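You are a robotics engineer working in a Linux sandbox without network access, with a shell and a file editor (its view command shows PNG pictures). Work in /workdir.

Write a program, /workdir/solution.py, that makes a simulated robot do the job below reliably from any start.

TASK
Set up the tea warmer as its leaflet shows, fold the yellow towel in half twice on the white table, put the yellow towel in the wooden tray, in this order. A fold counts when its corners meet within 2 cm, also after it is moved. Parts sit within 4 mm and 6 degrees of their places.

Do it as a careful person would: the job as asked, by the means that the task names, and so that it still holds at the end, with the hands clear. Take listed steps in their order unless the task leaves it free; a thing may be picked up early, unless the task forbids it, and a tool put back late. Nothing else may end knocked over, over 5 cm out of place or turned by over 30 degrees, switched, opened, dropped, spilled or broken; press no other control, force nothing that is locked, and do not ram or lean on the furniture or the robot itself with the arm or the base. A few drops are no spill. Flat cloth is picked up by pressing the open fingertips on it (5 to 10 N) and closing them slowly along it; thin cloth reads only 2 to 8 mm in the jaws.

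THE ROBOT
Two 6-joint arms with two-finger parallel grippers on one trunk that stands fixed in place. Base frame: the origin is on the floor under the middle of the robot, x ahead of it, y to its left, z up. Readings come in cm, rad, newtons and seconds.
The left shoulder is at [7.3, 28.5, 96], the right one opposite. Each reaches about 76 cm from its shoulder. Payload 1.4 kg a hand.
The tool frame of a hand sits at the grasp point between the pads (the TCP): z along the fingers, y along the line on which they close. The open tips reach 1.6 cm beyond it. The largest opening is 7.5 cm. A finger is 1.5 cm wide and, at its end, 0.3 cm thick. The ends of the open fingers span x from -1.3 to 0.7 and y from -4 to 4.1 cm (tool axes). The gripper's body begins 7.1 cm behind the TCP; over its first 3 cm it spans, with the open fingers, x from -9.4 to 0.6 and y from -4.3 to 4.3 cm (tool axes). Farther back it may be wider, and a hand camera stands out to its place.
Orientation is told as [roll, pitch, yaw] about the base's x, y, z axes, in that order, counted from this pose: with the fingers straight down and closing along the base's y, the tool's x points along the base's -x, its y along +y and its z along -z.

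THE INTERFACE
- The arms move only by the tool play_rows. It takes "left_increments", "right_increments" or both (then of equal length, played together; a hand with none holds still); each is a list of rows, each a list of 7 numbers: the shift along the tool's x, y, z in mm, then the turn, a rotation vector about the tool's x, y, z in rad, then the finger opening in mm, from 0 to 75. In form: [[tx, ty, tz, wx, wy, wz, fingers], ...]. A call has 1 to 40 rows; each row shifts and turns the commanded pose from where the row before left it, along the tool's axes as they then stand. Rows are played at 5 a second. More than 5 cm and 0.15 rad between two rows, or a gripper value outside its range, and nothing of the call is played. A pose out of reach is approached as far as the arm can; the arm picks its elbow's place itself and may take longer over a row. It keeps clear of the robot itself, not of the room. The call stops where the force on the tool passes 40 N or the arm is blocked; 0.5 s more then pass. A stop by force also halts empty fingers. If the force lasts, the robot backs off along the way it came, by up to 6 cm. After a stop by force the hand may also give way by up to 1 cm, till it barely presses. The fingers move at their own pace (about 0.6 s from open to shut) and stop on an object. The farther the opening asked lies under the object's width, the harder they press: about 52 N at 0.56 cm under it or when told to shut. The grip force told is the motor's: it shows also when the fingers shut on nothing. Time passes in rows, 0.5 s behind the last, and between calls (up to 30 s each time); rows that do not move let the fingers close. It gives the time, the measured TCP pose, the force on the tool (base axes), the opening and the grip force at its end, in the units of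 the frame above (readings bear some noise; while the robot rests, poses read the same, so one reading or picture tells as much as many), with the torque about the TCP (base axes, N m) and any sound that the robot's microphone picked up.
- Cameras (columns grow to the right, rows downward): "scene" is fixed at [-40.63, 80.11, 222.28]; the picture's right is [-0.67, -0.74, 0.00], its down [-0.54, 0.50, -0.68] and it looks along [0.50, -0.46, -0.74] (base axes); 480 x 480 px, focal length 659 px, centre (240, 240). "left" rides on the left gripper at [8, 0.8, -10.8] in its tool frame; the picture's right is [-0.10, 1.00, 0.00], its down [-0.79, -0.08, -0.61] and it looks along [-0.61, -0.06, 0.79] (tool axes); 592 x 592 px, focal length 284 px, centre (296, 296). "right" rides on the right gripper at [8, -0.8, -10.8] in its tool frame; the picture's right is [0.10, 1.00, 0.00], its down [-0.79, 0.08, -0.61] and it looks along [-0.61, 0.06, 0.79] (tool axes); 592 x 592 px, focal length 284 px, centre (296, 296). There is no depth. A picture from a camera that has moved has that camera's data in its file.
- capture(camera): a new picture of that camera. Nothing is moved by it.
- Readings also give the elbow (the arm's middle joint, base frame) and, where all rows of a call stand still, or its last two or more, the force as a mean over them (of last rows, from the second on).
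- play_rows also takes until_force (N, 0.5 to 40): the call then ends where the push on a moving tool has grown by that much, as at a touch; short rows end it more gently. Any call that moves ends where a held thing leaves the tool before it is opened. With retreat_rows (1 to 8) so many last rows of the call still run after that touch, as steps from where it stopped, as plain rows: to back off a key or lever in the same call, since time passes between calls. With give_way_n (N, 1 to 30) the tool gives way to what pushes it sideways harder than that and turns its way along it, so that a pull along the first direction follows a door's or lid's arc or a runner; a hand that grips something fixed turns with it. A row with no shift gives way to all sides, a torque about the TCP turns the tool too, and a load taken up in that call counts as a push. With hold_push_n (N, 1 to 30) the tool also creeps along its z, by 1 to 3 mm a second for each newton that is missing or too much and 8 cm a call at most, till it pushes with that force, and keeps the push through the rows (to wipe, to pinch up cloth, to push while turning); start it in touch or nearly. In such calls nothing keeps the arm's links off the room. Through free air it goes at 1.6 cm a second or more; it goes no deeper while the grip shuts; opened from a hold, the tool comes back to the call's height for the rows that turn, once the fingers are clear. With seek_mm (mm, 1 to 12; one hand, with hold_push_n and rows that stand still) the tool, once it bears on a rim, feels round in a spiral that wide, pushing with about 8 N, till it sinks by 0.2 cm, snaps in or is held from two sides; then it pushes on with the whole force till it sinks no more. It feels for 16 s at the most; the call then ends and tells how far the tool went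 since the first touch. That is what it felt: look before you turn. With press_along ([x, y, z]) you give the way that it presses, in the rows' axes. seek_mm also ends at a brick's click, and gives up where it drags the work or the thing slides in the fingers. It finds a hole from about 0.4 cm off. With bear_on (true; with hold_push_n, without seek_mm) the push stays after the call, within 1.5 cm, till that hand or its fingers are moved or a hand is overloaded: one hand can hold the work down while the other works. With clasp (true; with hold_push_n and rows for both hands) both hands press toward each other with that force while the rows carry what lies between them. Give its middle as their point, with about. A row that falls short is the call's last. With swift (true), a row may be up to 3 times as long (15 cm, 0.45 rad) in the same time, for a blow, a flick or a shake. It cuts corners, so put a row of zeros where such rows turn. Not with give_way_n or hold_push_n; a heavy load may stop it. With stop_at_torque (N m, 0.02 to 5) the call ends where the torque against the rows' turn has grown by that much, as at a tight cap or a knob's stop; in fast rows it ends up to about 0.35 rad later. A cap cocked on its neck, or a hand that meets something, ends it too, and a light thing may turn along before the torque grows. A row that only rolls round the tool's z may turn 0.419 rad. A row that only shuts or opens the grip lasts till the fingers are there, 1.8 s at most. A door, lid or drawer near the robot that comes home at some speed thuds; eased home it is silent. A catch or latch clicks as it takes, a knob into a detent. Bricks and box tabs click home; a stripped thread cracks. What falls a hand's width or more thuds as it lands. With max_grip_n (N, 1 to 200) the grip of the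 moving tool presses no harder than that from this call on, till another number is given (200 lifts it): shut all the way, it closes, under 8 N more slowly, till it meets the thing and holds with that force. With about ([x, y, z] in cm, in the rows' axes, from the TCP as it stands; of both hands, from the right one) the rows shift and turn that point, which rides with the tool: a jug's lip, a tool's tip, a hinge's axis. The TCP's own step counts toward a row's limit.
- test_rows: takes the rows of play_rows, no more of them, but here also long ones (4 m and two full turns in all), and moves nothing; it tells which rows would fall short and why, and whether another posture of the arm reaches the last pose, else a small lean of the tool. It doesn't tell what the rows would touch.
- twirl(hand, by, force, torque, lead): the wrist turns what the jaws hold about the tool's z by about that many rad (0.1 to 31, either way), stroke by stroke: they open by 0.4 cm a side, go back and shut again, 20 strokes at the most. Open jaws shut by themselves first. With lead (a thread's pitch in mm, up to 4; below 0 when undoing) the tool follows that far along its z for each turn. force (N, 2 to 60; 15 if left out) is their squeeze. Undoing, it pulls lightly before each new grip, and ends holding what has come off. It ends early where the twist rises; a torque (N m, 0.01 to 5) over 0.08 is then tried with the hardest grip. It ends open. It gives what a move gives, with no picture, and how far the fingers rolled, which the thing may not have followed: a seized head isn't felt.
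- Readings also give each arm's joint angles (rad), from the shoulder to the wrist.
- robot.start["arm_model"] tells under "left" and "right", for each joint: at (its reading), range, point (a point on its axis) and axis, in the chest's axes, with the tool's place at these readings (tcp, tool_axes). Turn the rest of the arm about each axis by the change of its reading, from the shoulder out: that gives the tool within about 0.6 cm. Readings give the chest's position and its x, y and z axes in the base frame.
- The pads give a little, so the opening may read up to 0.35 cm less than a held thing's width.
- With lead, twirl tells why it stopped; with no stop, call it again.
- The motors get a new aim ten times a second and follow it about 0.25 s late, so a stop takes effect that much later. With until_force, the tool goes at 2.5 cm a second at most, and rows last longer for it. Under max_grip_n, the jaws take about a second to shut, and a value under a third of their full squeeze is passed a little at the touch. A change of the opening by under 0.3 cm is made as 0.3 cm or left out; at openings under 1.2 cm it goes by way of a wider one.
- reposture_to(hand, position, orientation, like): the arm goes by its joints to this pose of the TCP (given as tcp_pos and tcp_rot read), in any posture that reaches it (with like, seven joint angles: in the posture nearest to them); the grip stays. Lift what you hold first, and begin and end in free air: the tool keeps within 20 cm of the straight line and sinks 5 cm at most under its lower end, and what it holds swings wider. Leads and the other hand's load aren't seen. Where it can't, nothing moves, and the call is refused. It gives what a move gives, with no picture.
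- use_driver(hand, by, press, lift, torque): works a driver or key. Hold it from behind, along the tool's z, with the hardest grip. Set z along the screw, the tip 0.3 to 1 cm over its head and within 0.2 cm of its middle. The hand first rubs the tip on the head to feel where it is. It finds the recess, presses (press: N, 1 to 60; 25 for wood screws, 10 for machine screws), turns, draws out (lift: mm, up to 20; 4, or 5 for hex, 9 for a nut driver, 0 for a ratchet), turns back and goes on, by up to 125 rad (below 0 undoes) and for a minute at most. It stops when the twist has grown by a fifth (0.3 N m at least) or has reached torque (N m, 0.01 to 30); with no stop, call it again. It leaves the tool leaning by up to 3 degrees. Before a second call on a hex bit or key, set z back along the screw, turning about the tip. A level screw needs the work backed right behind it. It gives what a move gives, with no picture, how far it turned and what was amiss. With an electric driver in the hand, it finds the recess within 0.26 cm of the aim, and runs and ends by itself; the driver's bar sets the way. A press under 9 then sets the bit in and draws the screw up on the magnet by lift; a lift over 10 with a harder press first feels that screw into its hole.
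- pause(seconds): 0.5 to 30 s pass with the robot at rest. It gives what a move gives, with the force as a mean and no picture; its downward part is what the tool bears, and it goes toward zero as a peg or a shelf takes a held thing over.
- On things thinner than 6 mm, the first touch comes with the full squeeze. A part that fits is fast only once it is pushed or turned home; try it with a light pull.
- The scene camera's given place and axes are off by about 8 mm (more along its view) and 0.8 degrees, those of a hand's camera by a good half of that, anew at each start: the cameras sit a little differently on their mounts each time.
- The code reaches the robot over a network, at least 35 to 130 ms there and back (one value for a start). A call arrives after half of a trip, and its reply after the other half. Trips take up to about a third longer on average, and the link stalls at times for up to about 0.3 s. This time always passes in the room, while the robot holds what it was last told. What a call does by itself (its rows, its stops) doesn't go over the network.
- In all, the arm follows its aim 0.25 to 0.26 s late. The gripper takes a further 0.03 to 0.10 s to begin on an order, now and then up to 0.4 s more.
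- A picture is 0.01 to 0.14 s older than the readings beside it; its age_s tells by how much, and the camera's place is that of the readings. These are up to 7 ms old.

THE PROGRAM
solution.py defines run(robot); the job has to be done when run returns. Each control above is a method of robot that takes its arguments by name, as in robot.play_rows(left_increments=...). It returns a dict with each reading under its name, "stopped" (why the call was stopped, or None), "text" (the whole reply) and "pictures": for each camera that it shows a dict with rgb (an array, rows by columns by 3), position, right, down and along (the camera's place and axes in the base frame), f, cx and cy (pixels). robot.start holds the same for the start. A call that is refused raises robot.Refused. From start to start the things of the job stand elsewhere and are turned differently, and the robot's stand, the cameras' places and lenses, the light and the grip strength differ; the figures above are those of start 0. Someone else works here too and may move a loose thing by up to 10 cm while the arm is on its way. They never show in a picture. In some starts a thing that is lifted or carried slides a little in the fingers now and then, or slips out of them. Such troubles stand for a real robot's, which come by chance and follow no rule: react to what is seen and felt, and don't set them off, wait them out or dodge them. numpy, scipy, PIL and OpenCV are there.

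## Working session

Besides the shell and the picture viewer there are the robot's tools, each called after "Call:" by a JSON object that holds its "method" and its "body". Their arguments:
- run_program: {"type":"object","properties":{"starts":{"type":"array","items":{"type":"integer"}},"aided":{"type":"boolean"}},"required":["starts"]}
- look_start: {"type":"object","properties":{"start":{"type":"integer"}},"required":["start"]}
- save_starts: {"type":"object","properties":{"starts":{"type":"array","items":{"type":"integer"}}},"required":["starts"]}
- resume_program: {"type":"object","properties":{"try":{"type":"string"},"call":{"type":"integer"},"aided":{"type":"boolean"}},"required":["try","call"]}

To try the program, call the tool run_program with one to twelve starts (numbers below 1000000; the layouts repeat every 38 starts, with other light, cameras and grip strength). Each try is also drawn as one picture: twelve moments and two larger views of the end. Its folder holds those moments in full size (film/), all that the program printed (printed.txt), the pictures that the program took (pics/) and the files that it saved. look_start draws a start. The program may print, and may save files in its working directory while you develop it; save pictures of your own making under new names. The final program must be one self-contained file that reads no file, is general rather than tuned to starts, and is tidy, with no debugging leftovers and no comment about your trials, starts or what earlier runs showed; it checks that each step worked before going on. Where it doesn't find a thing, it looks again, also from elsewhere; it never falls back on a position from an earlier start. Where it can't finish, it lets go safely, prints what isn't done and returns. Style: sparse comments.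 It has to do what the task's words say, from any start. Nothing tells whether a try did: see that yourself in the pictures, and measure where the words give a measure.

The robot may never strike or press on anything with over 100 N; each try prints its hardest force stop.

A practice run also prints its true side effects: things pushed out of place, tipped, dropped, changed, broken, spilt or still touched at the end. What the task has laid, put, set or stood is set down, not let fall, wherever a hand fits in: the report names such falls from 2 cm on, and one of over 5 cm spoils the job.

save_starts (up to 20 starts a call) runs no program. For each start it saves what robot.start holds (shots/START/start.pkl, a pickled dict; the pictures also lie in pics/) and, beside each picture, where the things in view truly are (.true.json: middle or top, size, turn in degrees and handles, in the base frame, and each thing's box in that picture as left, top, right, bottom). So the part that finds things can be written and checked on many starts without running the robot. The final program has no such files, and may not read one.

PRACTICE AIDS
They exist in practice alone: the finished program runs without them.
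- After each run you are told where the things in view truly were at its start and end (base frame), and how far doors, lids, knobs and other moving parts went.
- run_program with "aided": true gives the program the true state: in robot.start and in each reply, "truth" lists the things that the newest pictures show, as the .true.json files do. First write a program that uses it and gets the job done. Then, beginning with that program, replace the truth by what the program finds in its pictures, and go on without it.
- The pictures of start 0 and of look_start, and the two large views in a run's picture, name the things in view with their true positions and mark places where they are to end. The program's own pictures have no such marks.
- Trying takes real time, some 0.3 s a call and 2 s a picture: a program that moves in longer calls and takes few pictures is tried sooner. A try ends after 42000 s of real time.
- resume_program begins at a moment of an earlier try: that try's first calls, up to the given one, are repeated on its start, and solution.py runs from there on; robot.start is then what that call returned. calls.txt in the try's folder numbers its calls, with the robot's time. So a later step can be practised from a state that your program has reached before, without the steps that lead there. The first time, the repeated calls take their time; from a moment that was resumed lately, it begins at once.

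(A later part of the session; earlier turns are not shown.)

```bash
cd /workdir; cat src/a_core.py src/d_motion.py src/f_cloth.py
```

```text
"""Sets up the tea warmer, folds the towel twice and lays it in the tray. Lengths are in cm."""
from collections import namedtuple
from itertools import product

import cv2
import numpy as np
from scipy import ndimage
from scipy.interpolate import CubicSpline
from scipy.spatial import ConvexHull, cKDTree
from scipy.spatial.transform import Rotation as Rot

TABLE = 74.0  # the world frame is tied to the table top; the hand cameras find how far off the arms read it
UP = np.array([0.0, 0.0, 1.0])
DOWNWARD = np.diag([-1.0, 1.0, -1.0])
norm = np.linalg.norm


class Failed(Exception):
    pass


class Slipped(Exception):
    pass


class Moved(Exception):
    pass


# ---------------------------------------------------------------- poses

def pose(p, R=np.eye(3)):
    T = np.eye(4)
    T[:3, :3], T[:3, 3] = R, p
    return T


def turn(v):
    return Rot.from_rotvec(v).as_matrix()


def turn_of(R):
    return Rot.from_matrix(R).as_rotvec()


def apply(T, X):
    return np.asarray(X, float) @ T[:3, :3].T + T[:3, 3]


def inv(T):
    return pose(-T[:3, :3].T @ T[:3, 3], T[:3, :3].T)


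def nudged(T, e):
    """T shifted by e[:3] and turned about its own origin by e[3:], in base axes."""
    return pose(T[:3, 3] + e[:3], turn(e[3:]) @ T[:3, :3])


def shifted(T, d):
    return pose(T[:3, 3] + d, T[:3, :3])


def gap(A, B):
    """The nudge that takes A to B."""
    return np.r_[B[:3, 3] - A[:3, 3], turn_of(B[:3, :3] @ A[:3, :3].T)]


def raised(T, dz):
    return shifted(T, UP * dz)


def between(A, B, step=2.5):
    g = gap(A, B)
    n = int(max(norm(g[:3]) / step, norm(g[3:]) / 0.2)) + 1
    return [nudged(A, g * (i + 1) / n) for i in range(n)]


def aim(p, yaw=0.0, lean=0.0, roll=0.0):
    """Tool pose in degrees; lean tips the fingers away from the hand's camera."""
    return pose(p, Rot.from_euler('xyz', [roll, -lean, yaw], degrees=True).as_matrix() @ DOWNWARD)


def yaw_of(T):
    return np.degrees(np.arctan2(T[1, 0], T[0, 0]))


def hand_yaw(T):
    return np.degrees(np.arctan2(-T[0, 1], T[1, 1]))


def tilt_of(T):
    return np.degrees(np.arccos(min(1.0, T[2, 2])))


def wrap(angle, period=360.0):
    return (angle + period / 2) % period - period / 2


def heading(yaw):
    return np.array([np.cos(np.radians(yaw)), np.sin(np.radians(yaw)), 0.0])


def unit(v):
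    return v / np.maximum(norm(v, axis=-1, keepdims=True), 1e-9)


# ---------------------------------------------------------------- arms

class Arm:
    """Kinematics of one arm, and a linear model of how far the tool lies from its reading."""

    MASSES = (1.0, 0.8, 0.4, 0.75)
    # Spread of: tool offset, joint offsets, joint sag per N m, base height, and what is left over at a posture.
    SPREAD = np.r_[[0.25] * 3, np.radians([1.5, 1.5, 3.0]), np.radians([1.0, 1.5, 1.5, 1.5, 1.5, 3.0]),
                   np.radians([0.01, 0.2, 0.3, 0.7, 1.5, 1.5]), 0.7, [0.1] * 3, np.radians([0.3] * 3)]

    def __init__(self, start, side):
        model = start['arm_model'][side]
        self.side = side
        self.sign = 1.0 if side == 'left' else -1.0
        self.joints = [j for j, (low, high) in enumerate(model['range']) if high > low]
        chest = pose(start['chest position'], np.array(start['chest axes']).T)
        self.at = np.array(model['at'])[self.joints]
        self.low, self.high = np.array(model['range'])[self.joints].T
        self.axes = unit(np.array(model['axis'])[self.joints]) @ chest[:3, :3].T
        self.points = apply(chest, np.array(model['point'])[self.joints])
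        self.tool = chest @ pose(model['tcp'], turn(turn_of(np.array(model['tool_axes']).T)))
        self.opening, self.held, self.thing = 7.5, None, None
        self.load, self.load_at = 0.0, np.zeros(3)
        self.errors = np.zeros(len(self.SPREAD))
        self.mount = self.white = None
        self.read(start)

    def read(self, reply):
        side = self.side
        self.q = np.array(reply[side + '_joint angles'])[self.joints]
        self.reading = pose(reply[side + '_tcp_pos'], Rot.from_euler('xyz', reply[side + '_tcp_rot']).as_matrix() @ DOWNWARD)
        self.force = np.array(reply[side + '_force'])
        self.width = reply[side + '_width']
        self.error_terms = self.sensitivity(self.q)

    @property
    def pose(self):
        return nudged(self.reading, self.error_terms @ self.errors)

    def persistence(self, q):
        """The share of the leftover error at the present posture that also holds at q."""
        return np.exp(-norm(q - self.q) / 0.5 - 0.02)

    def commands(self, poses):
        """The readings at which the tool truly has these poses."""
        postures = self.inverse([nudged(T, -self.error_terms @ self.errors) for T in poses])[0]
        return [nudged(T, -self.sensitivity(q) @ np.r_[self.errors[:-6], self.errors[-6:] * self.persistence(q)])
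                for T, q in zip(poses, postures)]

    def room(self, poses):
        return self.inverse([nudged(T, -self.error_terms @ self.errors) for T in poses])[1]

    def body_room(self, poses):
        """How far the camera and the hand's corners stay from the robot's own platform and shoulders."""
        marks = [(8, 0.8 * self.sign, -10.8), (0.6, 5, -8), (0.6, -5, -8)]
        X = abs(np.array([apply(nudged(T, -self.error_terms @ self.errors), marks) for T in poses]))
        platform = norm(np.maximum(X - [14.8, 44, 82.8], 0), axis=2)
        shoulder = norm(X[..., :2] - [6, 30], axis=2) - 4.4
        return (np.minimum(platform, shoulder) - [4.3, 2.7, 2.7]).min(1)

    def bearing(self, p):
        x, y = p[:2] - self.points[0, :2]
        return np.degrees(np.arctan2(y, x))

    def within_reach(self, poses, pivot=np.zeros(3)):
        """The poses, leant outward or inward as far as the arm needs."""
        poses = list(poses)
        for _ in range(10):
            leans = np.where(self.body_room(poses) < 0.3, -0.06, 0.08 * (self.room(poses) < 0.04))
            if not leans.any():
                break
            axes = [heading(self.bearing(T[:3, 3]) * (lean > 0) - 90) * lean for T, lean in zip(poses, leans)]
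            poses = [nudged(T @ pose(pivot), np.r_[0, 0, 0, axis]) @ pose(-pivot) for T, axis in zip(poses, axes)]
        return poses

    def forward(self, q):
        n = len(q)
        R, t = np.tile(np.eye(3), (n, 1, 1)), np.zeros((n, 3))
        axes, points = np.zeros((n, 6, 3)), np.zeros((n, 6, 3))
        for j, (a, p) in enumerate(zip(self.axes, self.points)):
            axes[:, j], points[:, j] = R @ a, R @ p + t
            R = R @ turn(np.outer(q[:, j] - self.at[j], a))
            t = points[:, j] - R @ p
        tcp = R @ self.tool[:3, 3] + t
        jacobian = np.concatenate([np.cross(axes, tcp[:, None] - points), axes], 2).transpose(0, 2, 1)
        return tcp, R @ self.tool[:3, :3], jacobian, axes, points

    def inverse(self, poses):
        """Joint angles for the poses, and the room (rad) left to the limits; negative when out of reach."""
        T = np.array(poses)
        offset = T[:, :2, 3] - self.points[0, :2]
        q = np.tile([0.0, 0.5, 1.4, 0.9, 1.57, 0.0], (len(T), 1))
        q[:, 0] = np.arctan2(offset[:, 1], offset[:, 0]) * self.axes[0, 2]
        weight = np.repeat([0.1, 1.0], 3)
        for _ in range(22):
            tcp, R, J = self.forward(q)[:3]
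            e = np.c_[T[:, :3, 3] - tcp, turn_of(T[:, :3, :3] @ R.transpose(0, 2, 1))] * weight
            J = J * weight[:, None]
            Jt = J.transpose(0, 2, 1)
            step = np.linalg.solve(Jt @ J + 0.003 * np.eye(6), Jt @ e[..., None])[..., 0]
            step /= np.maximum(1.0, abs(step).max(1, keepdims=True) / 0.4)
            q = np.clip(q + step, self.low - [0, 0, -0.1, 0.5, 0, 1.2], self.high + [0, 0, 0, 0.5, 0, 1.2])
        room = np.minimum(q - self.low - [0, 0, 0.2, 0, 0.3, 0], self.high - q - [0, 0, 0, 0, 0.3, 0]).min(1)
        return q, np.where(norm(e, axis=1) < 0.01, room, -1.0)

    def sensitivity(self, q):
        """Nudge of the true tool pose per unit of each error term."""
        tcp, R, J, axes, points = (v[0] for v in self.forward(q[None]))
        weights = zip(self.MASSES + (self.load,), (*points[2:5], points[5] + 4 * R[:, 2], tcp + R @ self.load_at), (2, 3, 4, 6, 6))
        torque = sum(m * 0.098 * (axes * np.cross(UP, x - points)).sum(1) * (np.arange(6) < k) for m, x, k in weights)
        return np.c_[np.kron(np.eye(2), R), J, J * torque, np.eye(6)[:, 2], np.eye(6)]


def rows_between(start, stops, openings, counts):
    rows = []
    for stop, opening, n in zip(stops, openings, counts):
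        R, step = start[:3, :3], gap(start, stop) / n
        for _ in range(n):
            rows.append([*map(float, R.T @ step[:3] * 10), *map(float, R.T @ step[3:]), float(opening * 10)])
            R = turn(step[3:]) @ R
        start = stop
    return rows


# ---------------------------------------------------------------- moving and looking

class Worker:
    def __init__(self, robot):
        self.robot = robot
        self.left, self.right = self.arms = [Arm(robot.start, side) for side in ('left', 'right')]
        self.world = World(self.arms)
        self.things = self.world.things

    def play(self, rows, **options):
        reply = self.robot.play_rows(**{arm.side + '_increments': r for arm, r in rows.items()}, **options)
        for arm in self.arms:
            before = arm.q
            arm.read(reply)
            if arm in rows:
                self.world.arm_moved(arm, before)
        stopped = reply['stopped'] or ('short' if len(rows) > 1 and 'out of reach' in reply['text'] else None)
        if any(arm.held and (arm.width < 0.7 * arm.held or 'left the tool' in (stopped or '')) for arm in self.arms):
            raise Slipped
        return stopped

    def follow(self, paths, speed=4.0, **options):
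        """Moves each arm through its list of poses, all in step. Gives the reason if the move was stopped."""
        paths = {arm: arm.commands(path) for arm, path in paths.items()}
        lengths = [[max(norm(g[:3]) / speed, norm(g[3:]) / min(0.12, 0.05 * speed)) for g in map(gap, [arm.reading] + path, path)]
                   for arm, path in paths.items()]
        counts = np.max(lengths, axis=0).astype(int) + 1
        rows = {arm: rows_between(arm.reading, path, [arm.opening] * len(path), counts) for arm, path in paths.items()}
        for first in range(0, counts.sum(), 40):
            stopped = self.play({arm: r[first:first + 40] for arm, r in rows.items()}, **options)
            if stopped:
                return stopped
        return None

    def reaches(self, arm, T):
        rows = rows_between(arm.reading, arm.commands([raised(T, 3), raised(T, -0.3)]), [arm.opening] * 2, [1, 1])
        return 'row 2' not in self.robot.test_rows(**{arm.side + '_increments': rows})['text']

    def move(self, arm, T, speed=2.0, **options):
        return self.follow({arm: [T]}, speed, **options)

    def settle(self, arm, T, across=0.15, height=0.15, tries=4):
        """Trims the tool onto T. The last stretch always leads down, so that the joints' friction acts the same way."""
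        for _ in range(tries):
            miss = gap(arm.pose, T)
            if norm(miss[:2]) < across and abs(miss[2]) < height and norm(miss[3:]) < 0.015:
                return
            bob = miss[2] > -0.5 and (miss[2] > height or norm(miss[:2]) > 0.25)
            self.follow({arm: [raised(T, 0.9), T] if bob else [T]}, 0.6)

    def lift(self, arm, height, speed=1.5):
        self.move(arm, arm.within_reach([raised(arm.pose, height)])[0], speed)

    def jaws(self, arm, *openings, **options):
        arm.opening, arm.held, arm.thing = openings[-1], None, None
        return self.play({arm: [[0, 0, 0, 0, 0, 0, float(10 * w)] for w in openings]}, **options)

    def travel(self, arm, T):
        """Goes up, across and down to T, no higher than needed to pass the parts."""
        start, opening, held = arm.pose, max(arm.opening, arm.width), arm.thing
        for height in max(start[2, 3], T[2, 3]) + np.arange(0, 24, 1.5):
            over = [raised(start, height - start[2, 3]), raised(T, height - T[2, 3])]
            across = arm.within_reach(over[:1] + between(*over))
            if self.world.clearance(across, opening, held=held).min() > (2.4 if arm.load else 1.7):
                break
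        path = across[:1] * 2 + across[2:-1:2] + across[-1:] * 2 + [T]
        stopped = self.follow({arm: path}, 2.5 if held else 4.9)
        log('   travel', arm.side, T[:3, 3], round(hand_yaw(T)), 'height', round(height, 1), 'miss', gap(arm.pose, T)[:3])
        return stopped

    def picture(self, arm):
        view = View(self.robot.capture(camera=arm.side)['pictures'][arm.side], arm.white)
        arm.white = view.white
        if arm.mount is None:
            mount, quality = camera_mount(view, arm.reading, arm.width)
            log('   mount', arm.side, mount[:3, 3], quality)
            arm.mount = mount
        view.pose = arm.pose @ arm.mount
        return view

    def look(self, arm, *watched):
        """Fits all known parts in a new picture. Watched parts may have shifted a little."""
        world, view = self.world, self.picture(arm)
        for thing in watched:
            world.loosen(thing, 0.12)
        before = world.snapshot()
        met = world.fit(view, arm, world.known(), rough=True)
        view.edges_before = view.edges
        view.sizes = {thing: len(E) for thing, E in view.edges.items()}
        view.lost = [thing for thing in met if met[thing] < (0.6 if thing in watched else 0.45)]
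        if view.lost:
            world.restore(before)
            for thing in sorted(view.lost, key=view.sizes.get, reverse=True):
                if view.sizes[thing] < 20:
                    break
                world.loosen(thing, 0.8)
                share = world.fit(view, arm, world.trusted(view, thing), True).get(thing, 0)
                log('     wide', thing.name, round(met[thing], 2), round(share, 2))
                if share > 0.65:
                    view.lost.remove(thing)
                    found = thing.pose
                world.restore(before)
                if thing not in view.lost:
                    thing.pose = found
                    world.loosen(thing, 0.8)
                    before = world.snapshot()
            view.lost = [thing for thing in view.lost if met[thing] < 0.45]
            met = world.fit(view, arm, world.trusted(view))
        view.met = met
        debug_look(self, arm, view)
        return view

    def easiest(self, arm, poses, cost):
        cost = np.array(cost) + 1000 * (arm.room(poses) < 0.05) + 500 * (arm.body_room(poses) < 0.8)
        order = np.argsort(cost)[:30]
        cost[order] += 300 * (self.world.clearance([poses[i] for i in order], 7.5) < 1.5)
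        return poses[order[cost[order].argmin()]]

    def viewpoint(self, arm, target, distance=24.0, yaw=0.0):
        """A pose from which the hand's camera sees the target clear of the fingers."""
        ahead = apply(arm.mount, distance * unit(np.array([0.0, -0.5, 1.0])))
        choices = [(y, lean) for y in range(-75, 76, 15) for lean in range(-10, 46, 5)]
        poses = [aim(target - aim(0, y, lean)[:3, :3] @ ahead, y, lean) for y, lean in choices]
        return self.easiest(arm, poses, [abs(y - yaw) / 4 + abs(lean - 5) for y, lean in choices])

    def overview(self, arm, points, yaw=0.0):
        """A pose from which the hand's camera sees all the points clear of the shut fingers, closely and steeply."""
        poses, cost = [], []
        for y, lean, distance, row in product(range(-60, 31, 15), range(0, 41, 10), range(22, 50, 4), (-0.5, -0.4, -0.3)):
            R = aim(0, y, lean)[:3, :3]
            T = pose(points.mean(0) - R @ apply(arm.mount, distance * unit(np.array([0.0, row, 1.0]))), R)
            X = apply(inv(T @ arm.mount), points)
            u, v = X[:, :2].T / X[:, 2]
            if T[2, 3] > TABLE + 8 and abs(u).max() < 0.9 and v.min() > -0.92 and (v - 0.6 * abs(u)).max() < -0.17:
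                poses.append(T)
                cost.append(abs(y - yaw) / 4 + abs(lean - 10) / 4 + distance / 2)
        return self.easiest(arm, poses, cost)

    def park(self, arm):
        self.travel(arm, aim((27, arm.sign * 40, 99), 0, 10))


# ---------------------------------------------------------------- seeing the towel

MAP_ORIGIN, MAP_STEP, MAP_SHAPE = np.array([15.0, -45.0]), 0.15, (440, 720)
BY_OUTLINE = (('cloth', 1.0, 6.0), ('cloth', 0.25, 1.5))
BY_PATTERN = (('yellow', 0.2, 2.0), ('yellow', 0.05, 0.5))


def map_points(cells):
    return MAP_ORIGIN + np.asarray(cells) * MAP_STEP


def turned(points, degrees):
    return points @ turn(UP * np.radians(degrees))[:2, :2].T


def disc(radius):
    size = 2 * int(radius / MAP_STEP) + 1
    return cv2.getStructuringElement(cv2.MORPH_ELLIPSE, (size, size))


def morph(mask, operation, radius):
    return cv2.morphologyEx(mask.astype(np.uint8), operation, disc(radius)) > 0


def largest(mask):
    labels = ndimage.label(mask)[0]
    return mask & (labels == np.argmax(np.bincount(labels.ravel(), mask.ravel())))


class Plan:
    """A picture laid on a level plane, rows along x and columns along y, with the towel marked."""

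    def __init__(self, view, free, z, brink):
        u, depth = view.project(np.insert(map_points(np.moveaxis(np.indices(MAP_SHAPE), 0, -1)), 2, z, axis=-1))
        self.seen = (depth > 1) & lookup(free, u, False)
        self.image = cv2.GaussianBlur(cv2.remap(view.image, (u - 0.5).astype(np.float32), None, cv2.INTER_LINEAR), (0, 0), 0.8)
        r, g, b = cv2.split(self.image)
        level = (r + g + b) / 3
        self.seen &= level > 0.2
        self.seen[:int((brink - MAP_ORIGIN[0]) / MAP_STEP)] = False
        yellow, red = (np.where(self.seen, v / (level + 0.05), 1).astype(np.float32) for v in ((r + g) / 2 - b, r - g))
        yellow, red = (v - cv2.erode(cv2.blur(v, (5, 5)), disc(2.2)) for v in (yellow, red))
        other = morph(self.seen & ((red > 0.55 * yellow + 0.08) | (g - r > 0.12 * level)), cv2.MORPH_OPEN, 0.2)
        yellow *= self.seen & ~morph(other, cv2.MORPH_DILATE, 0.4)
        crossings = morph(yellow > 0.36, cv2.MORPH_OPEN, 0.2)
        near = largest(morph(crossings, cv2.MORPH_DILATE, 2.2))
        stripes = morph(near & (yellow > 0.13), cv2.MORPH_OPEN, 0.2)
        self.cloth = largest(morph(morph(stripes, cv2.MORPH_CLOSE, 0.3), cv2.MORPH_CLOSE, 2.5))
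        self.yellow = yellow

    def at(self, mask, points):
        cells = np.round((points - MAP_ORIGIN) / MAP_STEP).astype(int)
        return mask[tuple(np.moveaxis(np.clip(cells, 0, np.array(MAP_SHAPE) - 1), -1, 0))]

    def edge(self, point, outward, half=2.0, span=7.0):
        """How far outward of the point the cloth ends; None where that is hidden."""
        steps = np.arange(-span, span, 0.1)
        lines = point + np.arange(-half, half + 0.1, 0.25)[:, None, None] * outward[::-1] * [1, -1] + steps[:, None] * outward
        cloth, seen = self.at(self.cloth, lines), self.at(self.seen, lines)
        last = len(steps) - 1 - cloth[:, ::-1].argmax(1)
        ends = [steps[j] for i, j in enumerate(last) if j < len(steps) - 6 and seen[i, max(j - 3, 0):j + 6].all()]
        return np.percentile(ends, 70) + 0.05 if len(ends) > 4 else None

    def box(self):
        """Near left, near right, far right and far left corner of the rectangle round the cloth."""
        box = cv2.boxPoints(cv2.minAreaRect(map_points(np.argwhere(self.cloth)).astype(np.float32)))
        return box[[np.argmax(box @ way) for way in ((-1, 1), (-1, -1), (1, -1), (1, 1))]].astype(float)

    def corner(self, corners, i, span=4.0):
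        """Corner i of a rough outline as the picture shows it; None where it is hidden."""
        point, axes = corners[i], unit(corners[i] - corners[[i - 1, i - 3]])
        for _ in range(2):
            beyond = [self.edge(point - 2.6 * other, outward, 2.0, span) for outward, other in (axes, axes[::-1])]
            if None in beyond:
                return None
            point = point + beyond @ axes
        return point

    def match(self, other, point, patch, guess, angle, stages):
        """Finds a patch round the point in another plan: the point's place there, the turn and the likeness."""
        patch = patch[self.at(self.seen, point + patch)]
        for layer, step, swing in stages:
            pattern, best = self.at(getattr(self, layer), point + patch), 0.0
            shifts = guess + step * np.array(list(product(range(-7, 8), repeat=2)))
            for trial in angle + swing * np.arange(-3, 4):
                points = shifts[:, None] + turned(patch, trial)
                seen = other.at(other.seen, points)
                count = seen.sum(1, keepdims=True)
                a, b = (seen * (v - (seen * v).sum(1, keepdims=True) / (count + 1e-9)) for v in (pattern, other.at(getattr(other, layer), points)))
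                likeness = (a * b).sum(1) / (norm(a, axis=1) * norm(b, axis=1) + 1e-9) * (count[:, 0] > 0.2 * len(patch))
                if likeness.max() > best:
                    guess, angle, best = shifts[likeness.argmax()], trial, likeness.max()
        return guess, angle, best


def grid(xs, ys, step):
    return np.array(list(product(np.arange(*xs, step), np.arange(*ys, step))))
```

```bash
cd /workdir; cat src/e_tea.py; cat dev/x13.py dev/x2.py tools/build.sh; cat dev/lab.py | head -120
```

```text
# ---------------------------------------------------------------- the tea warmer

# In the leaflet's order: what a part goes on and how high over that; the gripped width, the fingertips' height on the
# part and their distance from its axis; spare opening, grip force and the hand's best lean.
Step = namedtuple('Step', 'base seat width tip back spare force lean')
STEPS = {
    'tealight': Step('warmer', 0.6, 3.8, 0.65, 0.0, 1.4, 14, 15),
    'grate': Step('warmer', 4.2, 4.64, 0.25, 0.0, 1.2, 35, 15),
    'teapot': Step('warmer', 5.38, 1.2, 5.5, 6.1, 2.0, 200, 28),
    'ginger': Step('teapot', 0.5, 2.14, 0.8, 0.0, 1.4, 10, 18),
    'infuser': Step('teapot', 3.0, 6.4, 5.25, 0.0, 1.1, 20, 15),
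    'ball': Step('infuser', 0.15, 3.2, 1.05, 0.0, 1.3, 7, 18),
    'lid': Step('infuser', 5.2, 2.24, 2.5, 0.0, 1.6, 25, 15),
}
CONTENTS = ('ginger', 'ball')
SEARCH_POSES = [(36, -36, 99, 0, 15), (28, -42, 97, -10, 5), (30, -22, 96, 15, 8), (44, -46, 96, -20, 25),
                (27, -58, 96, -25, 5), (44, -22, 96, 20, 25), (24, -28, 95, 0, 0), (28, -6, 95, 30, 8),
                (42, -60, 94, -35, 25), (42, -6, 94, 35, 25)]
FINGERTIP = np.array([0.65, 0.0, 1.57])
FREE_YAWS = np.arange(-90.0, 91, 10)
QUARTERS = np.array([-90.0, 0, 90])


def grip_pose(origin, step, yaw, lean):
    tip = origin + UP * step.tip - heading(yaw) * (step.back + max(0.15, 0.65 * (1 - lean / 35)))
    return aim(tip - aim(0, yaw, lean)[:3, :3] @ FINGERTIP, yaw, lean)


def upright(p, yaw):
    return pose(p, turn(UP * np.radians(yaw)))


class TeaWarmer:
    def __init__(self, worker):
        self.worker, self.world, self.things, self.arm = worker, worker.world, worker.things, worker.right
        self.warmer = self.things['warmer']
        self.loose = [self.things[name] for name in ('teapot', 'warmer', 'grate', 'lid', 'tealight', 'ball', 'infuser', 'ginger')]
        self.placed, self.riders = [], {}

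    # -- finding

    def missing(self):
        return [thing for thing in self.loose if thing.pose is None]

    def search(self, view, thing, needed):
        far = 72 if self.warmer.pose is None else min(72, self.warmer.pose[0, 3] + 13)
        found = self.world.find(view, self.arm, thing, (18, -78), (far, 14), TABLE + 0.3 * (thing.name == 'ball'), needed)
        if found and thing is self.warmer:
            for rider, T in self.riders.items():
                self.world.put(rider, thing.pose @ T, ON_TABLE)
            self.riders = {}
        return found

    def look(self, *watched):
        """Takes a picture; loose parts that are no longer where they were are searched for anew."""
        view = self.worker.look(self.arm, *watched)
        for thing in self.loose:
            former = thing.pose
            doubtful = thing in view.lost and thing.holder is None and (thing in watched or view.sizes[thing] > 40)
            if doubtful and thing is self.warmer:
                if any(view.met.get(rider, 0) > 0.65 for rider in self.placed):
                    continue
                base = upright(former[:3, 3], wrap(yaw_of(former) + 45, 90) - 45)
                self.riders = {rider: inv(base) @ rider.pose for rider in self.placed if rider.pose is not None}
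                for rider in self.riders:
                    rider.pose = None
            urgent = former is None or thing in (*watched, self.warmer)
            if (doubtful or former is None) and not self.search(view, thing, 0.42 if urgent else 0.7) and not urgent:
                thing.pose = former
            if doubtful:
                log('   LOST', thing.name, former[:2, 3], None if thing.pose is None else thing.pose[:2, 3])
        ball, dish = self.things['ball'], self.things['dish']
        if ball.pose is not None and ball.holder is None and (dish.pose is None or norm((ball.pose - dish.pose)[:2, 3]) < 2):
            dish.pose = pose(np.r_[ball.pose[:2, 3], TABLE])
        return view

    def survey(self, least=0):
        for count, (x, y, z, yaw, lean) in enumerate(SEARCH_POSES * 2):
            if count >= least and not self.missing():
                return
            self.worker.travel(self.arm, aim((x, y, z - 4 * (count >= len(SEARCH_POSES))), yaw, lean))
            self.look()
        if self.missing():
            raise Failed('cannot find the ' + ', '.join(thing.name for thing in self.missing()))

    def study(self, thing, yaws):
        """Close views that settle how a part is turned."""
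        for yaw in yaws:
            self.survey()
            self.worker.travel(self.arm, self.worker.viewpoint(self.arm, thing.pose[:3, 3] + 5 * UP, 22 if thing is self.warmer else 26, yaw))
            view = self.look(thing)
            if thing.pose is not None:
                others = [T for T in self.world.turns(view, self.arm, thing) if abs(wrap(yaw_of(T) - yaw_of(thing.pose), thing.symmetry)) > 3]
                if others:
                    self.world.best_of(view, self.arm, thing, others, keep=True)
                log('   study', thing.name, round(yaw_of(thing.pose), 1), [round(yaw_of(T), 1) for T in others])

    # -- planning

    def goal(self, thing):
        """The part's seat, as near to the warmer's axis as its play there allows."""
        step = STEPS[thing.name]
        base = self.things[step.base].pose[:3, 3]
        return base + np.clip(self.warmer.pose[:3, 3] - base, -0.1, 0.1) * [1, 1, 0] + UP * step.seat

    def offset(self, thing):
        """From its place: x, y, z, turn and tilt."""
        turned = wrap(yaw_of(thing.place) - yaw_of(self.warmer.pose), 90) if thing.symmetry else 0.0
        return np.r_[thing.place[:3, 3] - self.goal(thing), turned, tilt_of(thing.place)]

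    def merits(self, thing, at, yaws, lean, spare, skip):
        """How good each yaw of the hand is for holding the part there; negative where it would touch or not reach."""
        arm, step = self.arm, STEPS[thing.name]
        poses = [grip_pose(at, step, yaw, lean) for yaw in yaws]
        room = np.minimum(arm.room(poses), arm.room([raised(T, 5) for T in poses]) + 0.03)
        clear = np.min([self.world.clearance([raised(T, h) for T in poses], step.width + spare, skip) for h in (0, 2, 4)], axis=0)
        return (1 + np.minimum(clear, 1.5) + 8 * np.minimum(clear - 0.5, 0) + 4 * np.minimum(room, 0.2) - 20 * (room < 0.03)
                - abs(yaws - arm.bearing(at) / 2) / 150 - abs(lean - step.lean) / 60 + 3 * np.minimum(arm.body_room(poses) - 1, 0))

    def grips(self, thing):
        """Merit, yaw and lean of the ways to pick the part, best first."""
        step, own = STEPS[thing.name], yaw_of(thing.pose)
        yaws = {'grate': wrap(own + 45, 90) + QUARTERS, 'teapot': wrap(np.array([own + 180]))}.get(thing.name, FREE_YAWS)
        leans = range(20, 41, 5) if step.back else range(-10, 46, 5)
        return sorted(((merit, yaw, lean) for lean in leans for yaw, merit in
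                       zip(yaws, self.merits(thing, thing.pose[:3, 3], yaws, lean, step.spare, [thing]))), reverse=True)

    def access(self, pot, yaw):
        """The merit of picking the worst placed of the remaining parts once the pot stands on the warmer."""
        actual, pot.pose = pot.pose, upright(self.goal(pot), yaw)
        near = [thing for thing in self.loose if thing not in (pot, self.warmer) and norm((thing.pose - pot.pose)[:2, 3]) < 18]
        merit = min([self.grips(thing)[0][0] for thing in near] + [2.5])
        pot.pose = actual
        return merit

    def plan(self, thing):
        """Chooses the hand's yaw for picking, its yaw for placing and its lean."""
        step, base_yaw, own_yaw = STEPS[thing.name], yaw_of(self.warmer.pose), yaw_of(thing.pose)
        at = self.goal(thing) + UP * 4 * (thing.name in CONTENTS)
        plans, known, access = [], {}, {}
        for merit, yaw, lean in self.grips(thing)[:50]:
            yaws = wrap(yaw + base_yaw - own_yaw, 90) + QUARTERS if thing.symmetry else FREE_YAWS
            if (lean, round(yaws[0])) not in known:
                known[lean, round(yaws[0])] = self.merits(thing, at, yaws, lean, 0.6, [thing, self.warmer, *self.placed])
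            total = np.minimum(merit, known[lean, round(yaws[0])])
            total += (total > 0) * (merit + known[lean, round(yaws[0])] - abs(yaws - yaw) / 300)
            for i in np.flatnonzero(total > 0) if step.back else ():
                if i not in access:
                    access[i] = self.access(thing, yaws[i] + 180)
                total[i] += 3 * max(access[i], 0) + 0.4 * (yaws[i] > 0)
            plans.append((total.max(), yaw, yaws[total.argmax()], lean))
        for merit, yaw, place_yaw, lean in sorted(plans, reverse=True):
            log('   plan', thing.name, round(merit, 2), np.array([yaw, place_yaw, lean]), access or '')
            if merit > 0 and self.worker.reaches(self.arm, grip_pose(thing.pose[:3, 3], step, yaw, lean)):
                return yaw, place_yaw, lean
        raise Failed('no room to grip the ' + thing.name)

    # -- handling

    def pick(self, thing, yaw, lean):
        """Grips and lifts the part; false if it has moved away or was missed."""
        worker, arm, step = self.worker, self.arm, STEPS[thing.name]
        planned = thing.pose
        arm.opening = min(7.5, step.width + step.spare)

        def target(height):
            turned = wrap(yaw_of(thing.pose) - yaw_of(planned)) if thing.symmetry else 0
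            return raised(grip_pose(thing.pose[:3, 3], step, yaw + turned, lean), height)

        worker.travel(arm, arm.within_reach([target(6)])[0])
        for height in (2.5, 0.9, 0.0, None):
            self.look(thing)
            if self.missing() or norm((thing.pose - planned)[:3, 3]) > 1.0 or height is None and arm.pose[2, 3] > target(0.6)[2, 3]:
                worker.lift(arm, 4)
                return False
            if height is not None:
                worker.move(arm, target(height), 1.0)
            if not height:
                worker.settle(arm, target(0), 0.25)
        log('   at grip', gap(arm.pose, target(0))[:3])
        worker.jaws(arm, 0, 0, 0, max_grip_n=step.force)
        log('   gripped', arm.width)
        if abs(arm.width - step.width + 0.1) > 0.45:
            worker.jaws(arm, min(7.5, step.width + step.spare))
            worker.lift(arm, 4)
            return False
        arm.held, arm.thing = arm.width, thing
        self.world.put(thing, thing.pose, (0.03, 0.1, 0.03, 0.005, 0.005, 0.005), arm)
        thing.pose = shifted(thing.pose, [0, -apply(thing.pose, (step.back, 0, step.tip))[1], 0])
        self.look(thing)
        arm.load, arm.load_at = 0.35 * (thing.name == 'teapot'), apply(thing.pose, 4 * UP)
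        up = arm.within_reach([raised(arm.pose, 2.0)])[0]
        for _ in range(3 if arm.load else 1):
            worker.move(arm, up, 0.6)
        return True

    def hand_for(self, thing, yaw, height):
        """The tool pose that holds the part level, that high over its place."""
        place, tool = thing.place, self.arm.pose
        level = turn(np.cross(place[:3, 2], UP)) if thing.name not in CONTENTS else np.eye(3)
        swing = yaw - hand_yaw(tool)
        if thing.symmetry:
            swing += wrap(yaw_of(self.warmer.pose) - yaw_of(place) - swing, 90)
        R = turn(UP * np.radians(swing)) @ level @ tool[:3, :3]
        return pose(self.goal(thing) + UP * height - R @ thing.pose[:3, 3], R)

    def watch(self, thing):
        """Looks at the held part and at what it goes on."""
        self.look(thing, self.things[STEPS[thing.name].base])
        if self.warmer.pose is None:
            raise Moved
        return self.offset(thing)

    def align(self, thing, yaw, height):
        self.worker.move(self.arm, self.hand_for(thing, yaw, height + 0.7), 1.0)
        for _ in range(5):
            offset = self.watch(thing)
            log('   hover', offset)
            fine = 0.25 if thing.name in CONTENTS else 0.1
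            if norm(offset[:2]) < fine and abs(offset[3]) < 0.8 and offset[2] < height + 0.25:
                return
            self.worker.settle(self.arm, self.hand_for(thing, yaw, height), 0.8 * fine, 0.25, 3)

    def put_down(self, thing, yaw):
        worker, arm, step = self.worker, self.arm, STEPS[thing.name]
        entry = max(0.0, self.things[step.base].height - step.seat)
        opening = min(7.5, step.width + 0.6)
        self.look(thing)
        self.survey()
        worker.travel(arm, arm.within_reach([self.hand_for(thing, yaw, entry + 2)])[0])
        self.watch(thing)
        for _ in range(4):
            hover = 0.8 if thing.name == 'tealight' else entry + 0.4
            self.align(thing, yaw, hover)
            heights = np.arange(0, 7, 0.1)
            seated = self.hand_for(thing, yaw, 0)
            room = self.world.clearance([raised(seated, h) for h in heights], opening, [thing], fingers=FINGER[::3])
            drop = max(heights[room < (0.25 if thing.name in CONTENTS else 0.08)] + 0.1, default=0.0)
            for height in np.linspace(drop or -0.1, hover, int((hover - drop) / 2) + 2)[-2::-1]:
                stopped = worker.move(arm, self.hand_for(thing, yaw, height), 0.3, until_force=7)
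                if stopped:
                    break
            offset = self.watch(thing)
            if (drop + 0.4 if drop else 0.2) < offset[2] < drop + 1.0:
                worker.move(arm, self.hand_for(thing, yaw, drop + 0.15 if drop else -0.15), 0.2, until_force=7)
                offset = self.watch(thing)
            log('   down', offset, 'drop', drop, stopped)
            if offset[2] < drop + (0.6 if drop else 0.22) and (drop or norm(offset[:2]) < 0.22):
                break
        rest = upright(np.r_[thing.place[:2, 3], self.goal(thing)[2]], yaw_of(thing.place))
        worker.jaws(arm, opening, opening)
        arm.load = 0.0
        self.world.put(thing, rest, (0.2, 0.2, 0.2, 0.03, 0.03, 0.02))
        if thing.name in CONTENTS:
            worker.jaws(arm, opening, 1.5)
            thing.pose = None
        self.loose.remove(thing)
        self.placed.append(thing)
        worker.lift(arm, max(entry - drop, 0) + 4, 1.0)

    def deliver(self, thing, yaw):
        for _ in range(3):
            try:
                return self.put_down(thing, yaw)
            except Moved:
                log('! warmer moved')
        raise Failed('cannot keep track of the warmer')

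    def sits(self, thing):
        for yaw in (None, 0, -30):
            if yaw is not None:
                self.survey()
                self.worker.travel(self.arm, self.worker.viewpoint(self.arm, thing.pose[:3, 3] + UP * thing.height, 18, yaw))
            if self.look(thing).met.get(thing, 0) > 0.55 and not self.missing():
                offset = self.offset(thing)
                log('   PLACED', thing.name, offset)
                across = 0.28 if thing.name == 'teapot' else 0.5  # the other parts are centred by their seats
                return norm(offset[:2]) < across and abs(offset[2]) < 0.35 and abs(offset[3]) < 4 and offset[4] < 4.5
            log('! unseen', thing.name)
        thing.pose = None
        return False

    def place(self, thing):
        for _ in range(6):
            self.survey()
            if thing.name == 'teapot':
                self.study(thing, (0,))
                self.survey()
            yaw, place_yaw, lean = self.plan(thing)
            try:
                if not self.pick(thing, yaw, lean):
                    continue
                self.deliver(thing, place_yaw)
            except Slipped:
                log('   SLIPPED', thing.name)
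                self.arm.held, self.arm.thing, self.arm.load, thing.pose, thing.holder = None, None, 0.0, None, None
                self.worker.lift(self.arm, 6)
                continue
            if thing.name in CONTENTS:
                if self.sits(self.things[STEPS[thing.name].base]):
                    return
                raise Failed('the %s has shifted' % STEPS[thing.name].base)
            if self.sits(thing):
                return
            log('! not seated', thing.name)
            self.placed.remove(thing)
            self.loose.append(thing)
        raise Failed('the %s is not in its place' % thing.name)

    def set_up(self):
        self.survey(3)
        self.study(self.warmer, (-30, 30))
        for name in STEPS:
            log('== step', name)
            self.place(self.things[name])
            log_truth(self.worker.robot, self.worker)
VAR = {}
def run(robot):
    robot = Rec(robot)
    try:
        if 'STATE' in globals():
            w = load_state(robot, STATE); pretend(w); t = Towel(w); t.corners = w.corners; v = V
            unkeep(t, w)
        else:
            v = VAR.get(which(robot), VAR.get('all', ({}, {}, {}))); w = quick_start(robot); t = Towel(w); t.find(); w.corners = t.corners; save_state(w)
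        if any(v): log('RESULT variant', v)
        def keep(name): w.corners = t.corners; w.keep = t.brink, pack_sheet(t.sheet); save_state(w, name)
        if v[0] is not None:
            t.first_fold(**v[0]); debug_picture(t, t.left); result(t, 'fold1'); keep('state1.pkl')
        if v[1] is not None:
            t.second_fold(**v[1]); t.survey(.8, 1); result(t, 'fold2'); keep('state2.pkl')
        if v[2] is not None:
            t.into_tray(**v[2]); w.travel(t.left, w.overview(t.left, np.insert(t.corners, 2, TABLE, axis=1))); t.see(t.left, 1.2); result(t, 'end')
    except Exception:
        log(traceback.format_exc()); print(traceback.format_exc()[-100:])
def run(robot):
    robot = Rec(robot)
    try:
        worker = Worker(robot)
        worker.park(worker.left)
        TeaWarmer(worker).set_up()
        robot.capture(camera='scene'); log_truth(robot, worker)
        worker.park(worker.right)
        save_state(worker)
    except Exception:
        log(traceback.format_exc()); print(traceback.format_exc()[-150:])
#!/bin/sh
cd /workdir; x=$1; shift; cat src/*.py dev/rec.py dev/lab.py dev/$x.py > solution.py; for l in "$@"; do echo "$l" >> solution.py; done; python -m pyflakes solution.py 2>/dev/null; python -m py_compile solution.py
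STARTS={0: [20.0, -52.1, 98.9, 27.4, -0.1, 96.8], 1: [30.7, -24.6, 103.2, 27.0, 4.5, 100.8], 2: [22.2, -50.5, 96.8, 26.5, 6.3, 96.8], 3: [29.6, -15.5, 99.3, 30.4, 13.8, 101.1], 4: [34.8, -18.7, 96.8, 30.6, 13.2, 96.8], 5: [21.8, -50.9, 96.7, 27.1, 3.4, 96.8], 6: [32.2, -36.0, 96.8, 27.1, -0.9, 96.8], 7: [20.0, -52.4, 96.8, 27.3, 1.1, 96.8], 8: [31.8, -30.9, 96.8, 26.8, 5.2, 96.8], 9: [31.4, -30.0, 96.8, 27.1, 3.3, 96.8], 10: [18.1, -53.7, 102.2, 27.3, 0.8, 96.9], 11: [24.9, -47.7, 96.7, 31.4, 11.3, 96.8], 12: [32.5, -28.5, 99.1, 27.3, 2.0, 96.9], 13: [24.2, -48.4, 96.7, 30.9, 12.2, 96.8], 14: [18.8, -53.0, 96.8, 27.3, 0.9, 96.8], 15: [23.8, -49.2, 96.6, 31.4, 11.3, 96.8], 16: [18.2, -53.0, 96.8, 27.2, 2.6, 96.8], 17: [31.0, -24.4, 101.9, 27.0, 4.1, 96.8], 18: [18.8, -52.8, 96.7, 27.4, 1.2, 96.8], 19: [31.9, -28.8, 96.8, 27.2, 2.3, 96.8], 20: [31.2, -24.1, 96.8, 26.7, 5.0, 96.7], 21: [31.6, -39.7, 96.8, 26.9, -4.2, 96.8], 22: [33.1, -21.7, 96.8, 26.6, 5.9, 96.8], 23: [17.1, -53.5, 96.8, 27.2, -1.3, 96.9], 24: [33.7, -28.6, 96.8, 26.8, 5.2, 96.9], 25: [32.8, -21.9, 99.7, 26.5, 6.3, 100.6], 26: [18.6, -52.8, 96.8, 27.2, 2.5, 96.9], 27: [24.4, -48.7, 96.7, 31.6, 11.2, 96.8], 28: [30.5, -25.0, 102.6, 26.7, 5.9, 100.8], 29: [32.5, -30.9, 96.8, 27.3, 1.9, 99.1], 30: [30.8, -24.7, 96.8, 27.2, 2.8, 96.8], 31: [31.1, -24.2, 96.8, 32.1, 8.9, 96.8], 32: [34.5, -31.0, 96.8, 27.0, 4.5, 96.8], 33: [23.4, -49.0, 96.8, 31.9, 9.7, 96.8], 34: [26.0, -46.8, 101.0, 30.6, 13.7, 99.5], 35: [21.2, -51.0, 96.8, 27.2, 1.9, 96.9], 36: [31.9, -23.2, 103.0, 27.0, 4.2, 96.8], 37: [30.3, -25.2, 102.1, 26.6, 6.5, 96.8]}
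def which(robot):
    p = np.r_[robot.start['right_tcp_pos'], robot.start['left_tcp_pos']]
    return min(STARTS, key=lambda s: norm(p - STARTS[s]))
def debug_picture(t, arm): t.worker.robot.capture(camera=arm.side)
def debug_plan(t, p):
    im = np.clip(p.image * 200, 0, 255).astype(np.uint8) * p.seen[..., None]
    im[p.cloth & ~morph(p.cloth, cv2.MORPH_ERODE, .15)] = (255, 0, 0)
    cv2.imwrite(f'plan_{t.worker.robot.n:03d}.jpg', im[::-1, ::-1, ::-1])
def truth_of(t):
    r = t.worker.robot; T = r.truth.get('yellow towel', dict(own_corners=np.zeros((4, 3)), top_z=0)); return np.array(T['own_corners']), T
def debug_corners(t, tag):
    C, T = truth_of(t); log('TOWEL', tag, 'mine', t.corners.ravel().round(1), 'true', C.ravel().round(1), 'top', T['top_z'], 'open', T.get('lies_open'))
def result(t, tag):
    C, T = truth_of(t); d = lambda a, b: (C[a] - C[b]).round(1)
    log('RESULT', tag, '#', t.worker.robot.n, '0-3', d(0, 3), '1-2', d(1, 2), *(('0-1', d(0, 1), '3-2', d(3, 2), 'max', norm(C[:, None] - C, axis=2).max().round(1)) if tag != 'fold1' else ()), 'top', T['top_z'], 'open', T.get('lies_open'))
def quick_start(robot):
    """Calibrates the right arm on the loose parts and pretends that the stack stands."""
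    w = Worker(robot); w.picture(w.left); w.park(w.left); tea = TeaWarmer(w)
    for x, y, z, yaw, lean in SEARCH_POSES[:3] + [(42, -14, 98, 25, 20), (34, -8, 96, -15, 5)]:
        w.travel(w.right, aim((x, y, z), yaw, lean)); tea.look()
    w.park(w.right); pretend(w); return w
def pretend(w):
    real = w.world.clearance; th = w.things
    def clearance(*a, **k):
        keep = th['teapot'].pose, th['lid'].pose; c = th['warmer'].pose[:3, 3]
        th['teapot'].pose, th['lid'].pose = upright(c + 5.38 * UP, -135), pose(c + 13.6 * UP)
        r = real(*a, **k); th['teapot'].pose, th['lid'].pose = keep; return r
    w.world.clearance = clearance
def debug_hang(t, arms, stopped):
    m = np.mean([tip_of(a) for a in arms], axis=0)
    log('   hang', t.worker.robot.n, (m - [0, 0, 74]).round(1), [a.width for a in arms], stopped or '', (truth_of(t)[0] - on_table(m)).ravel().round(1))
def pack_sheet(s):
    if s is None: return None
    d = dict(s.__dict__); p = d.pop('plan'); d['_plan'] = dict(seen=p.seen, cloth=p.cloth, yellow=np.uint8(np.clip(p.yellow * morph(p.cloth, cv2.MORPH_DILATE, 1) * 40, 0, 255))); return d
def unkeep(t, w):
    if w.keep: t.brink = w.keep[0]
    if w.keep and len(w.keep) > 1 and w.keep[1]:
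        d = dict(w.keep[1]); p = Plan.__new__(Plan); p.__dict__.update(d.pop('_plan')); p.yellow = p.yellow / 40.; t.sheet = Sheet.__new__(Sheet); t.sheet.__dict__.update(d, plan=p)
```

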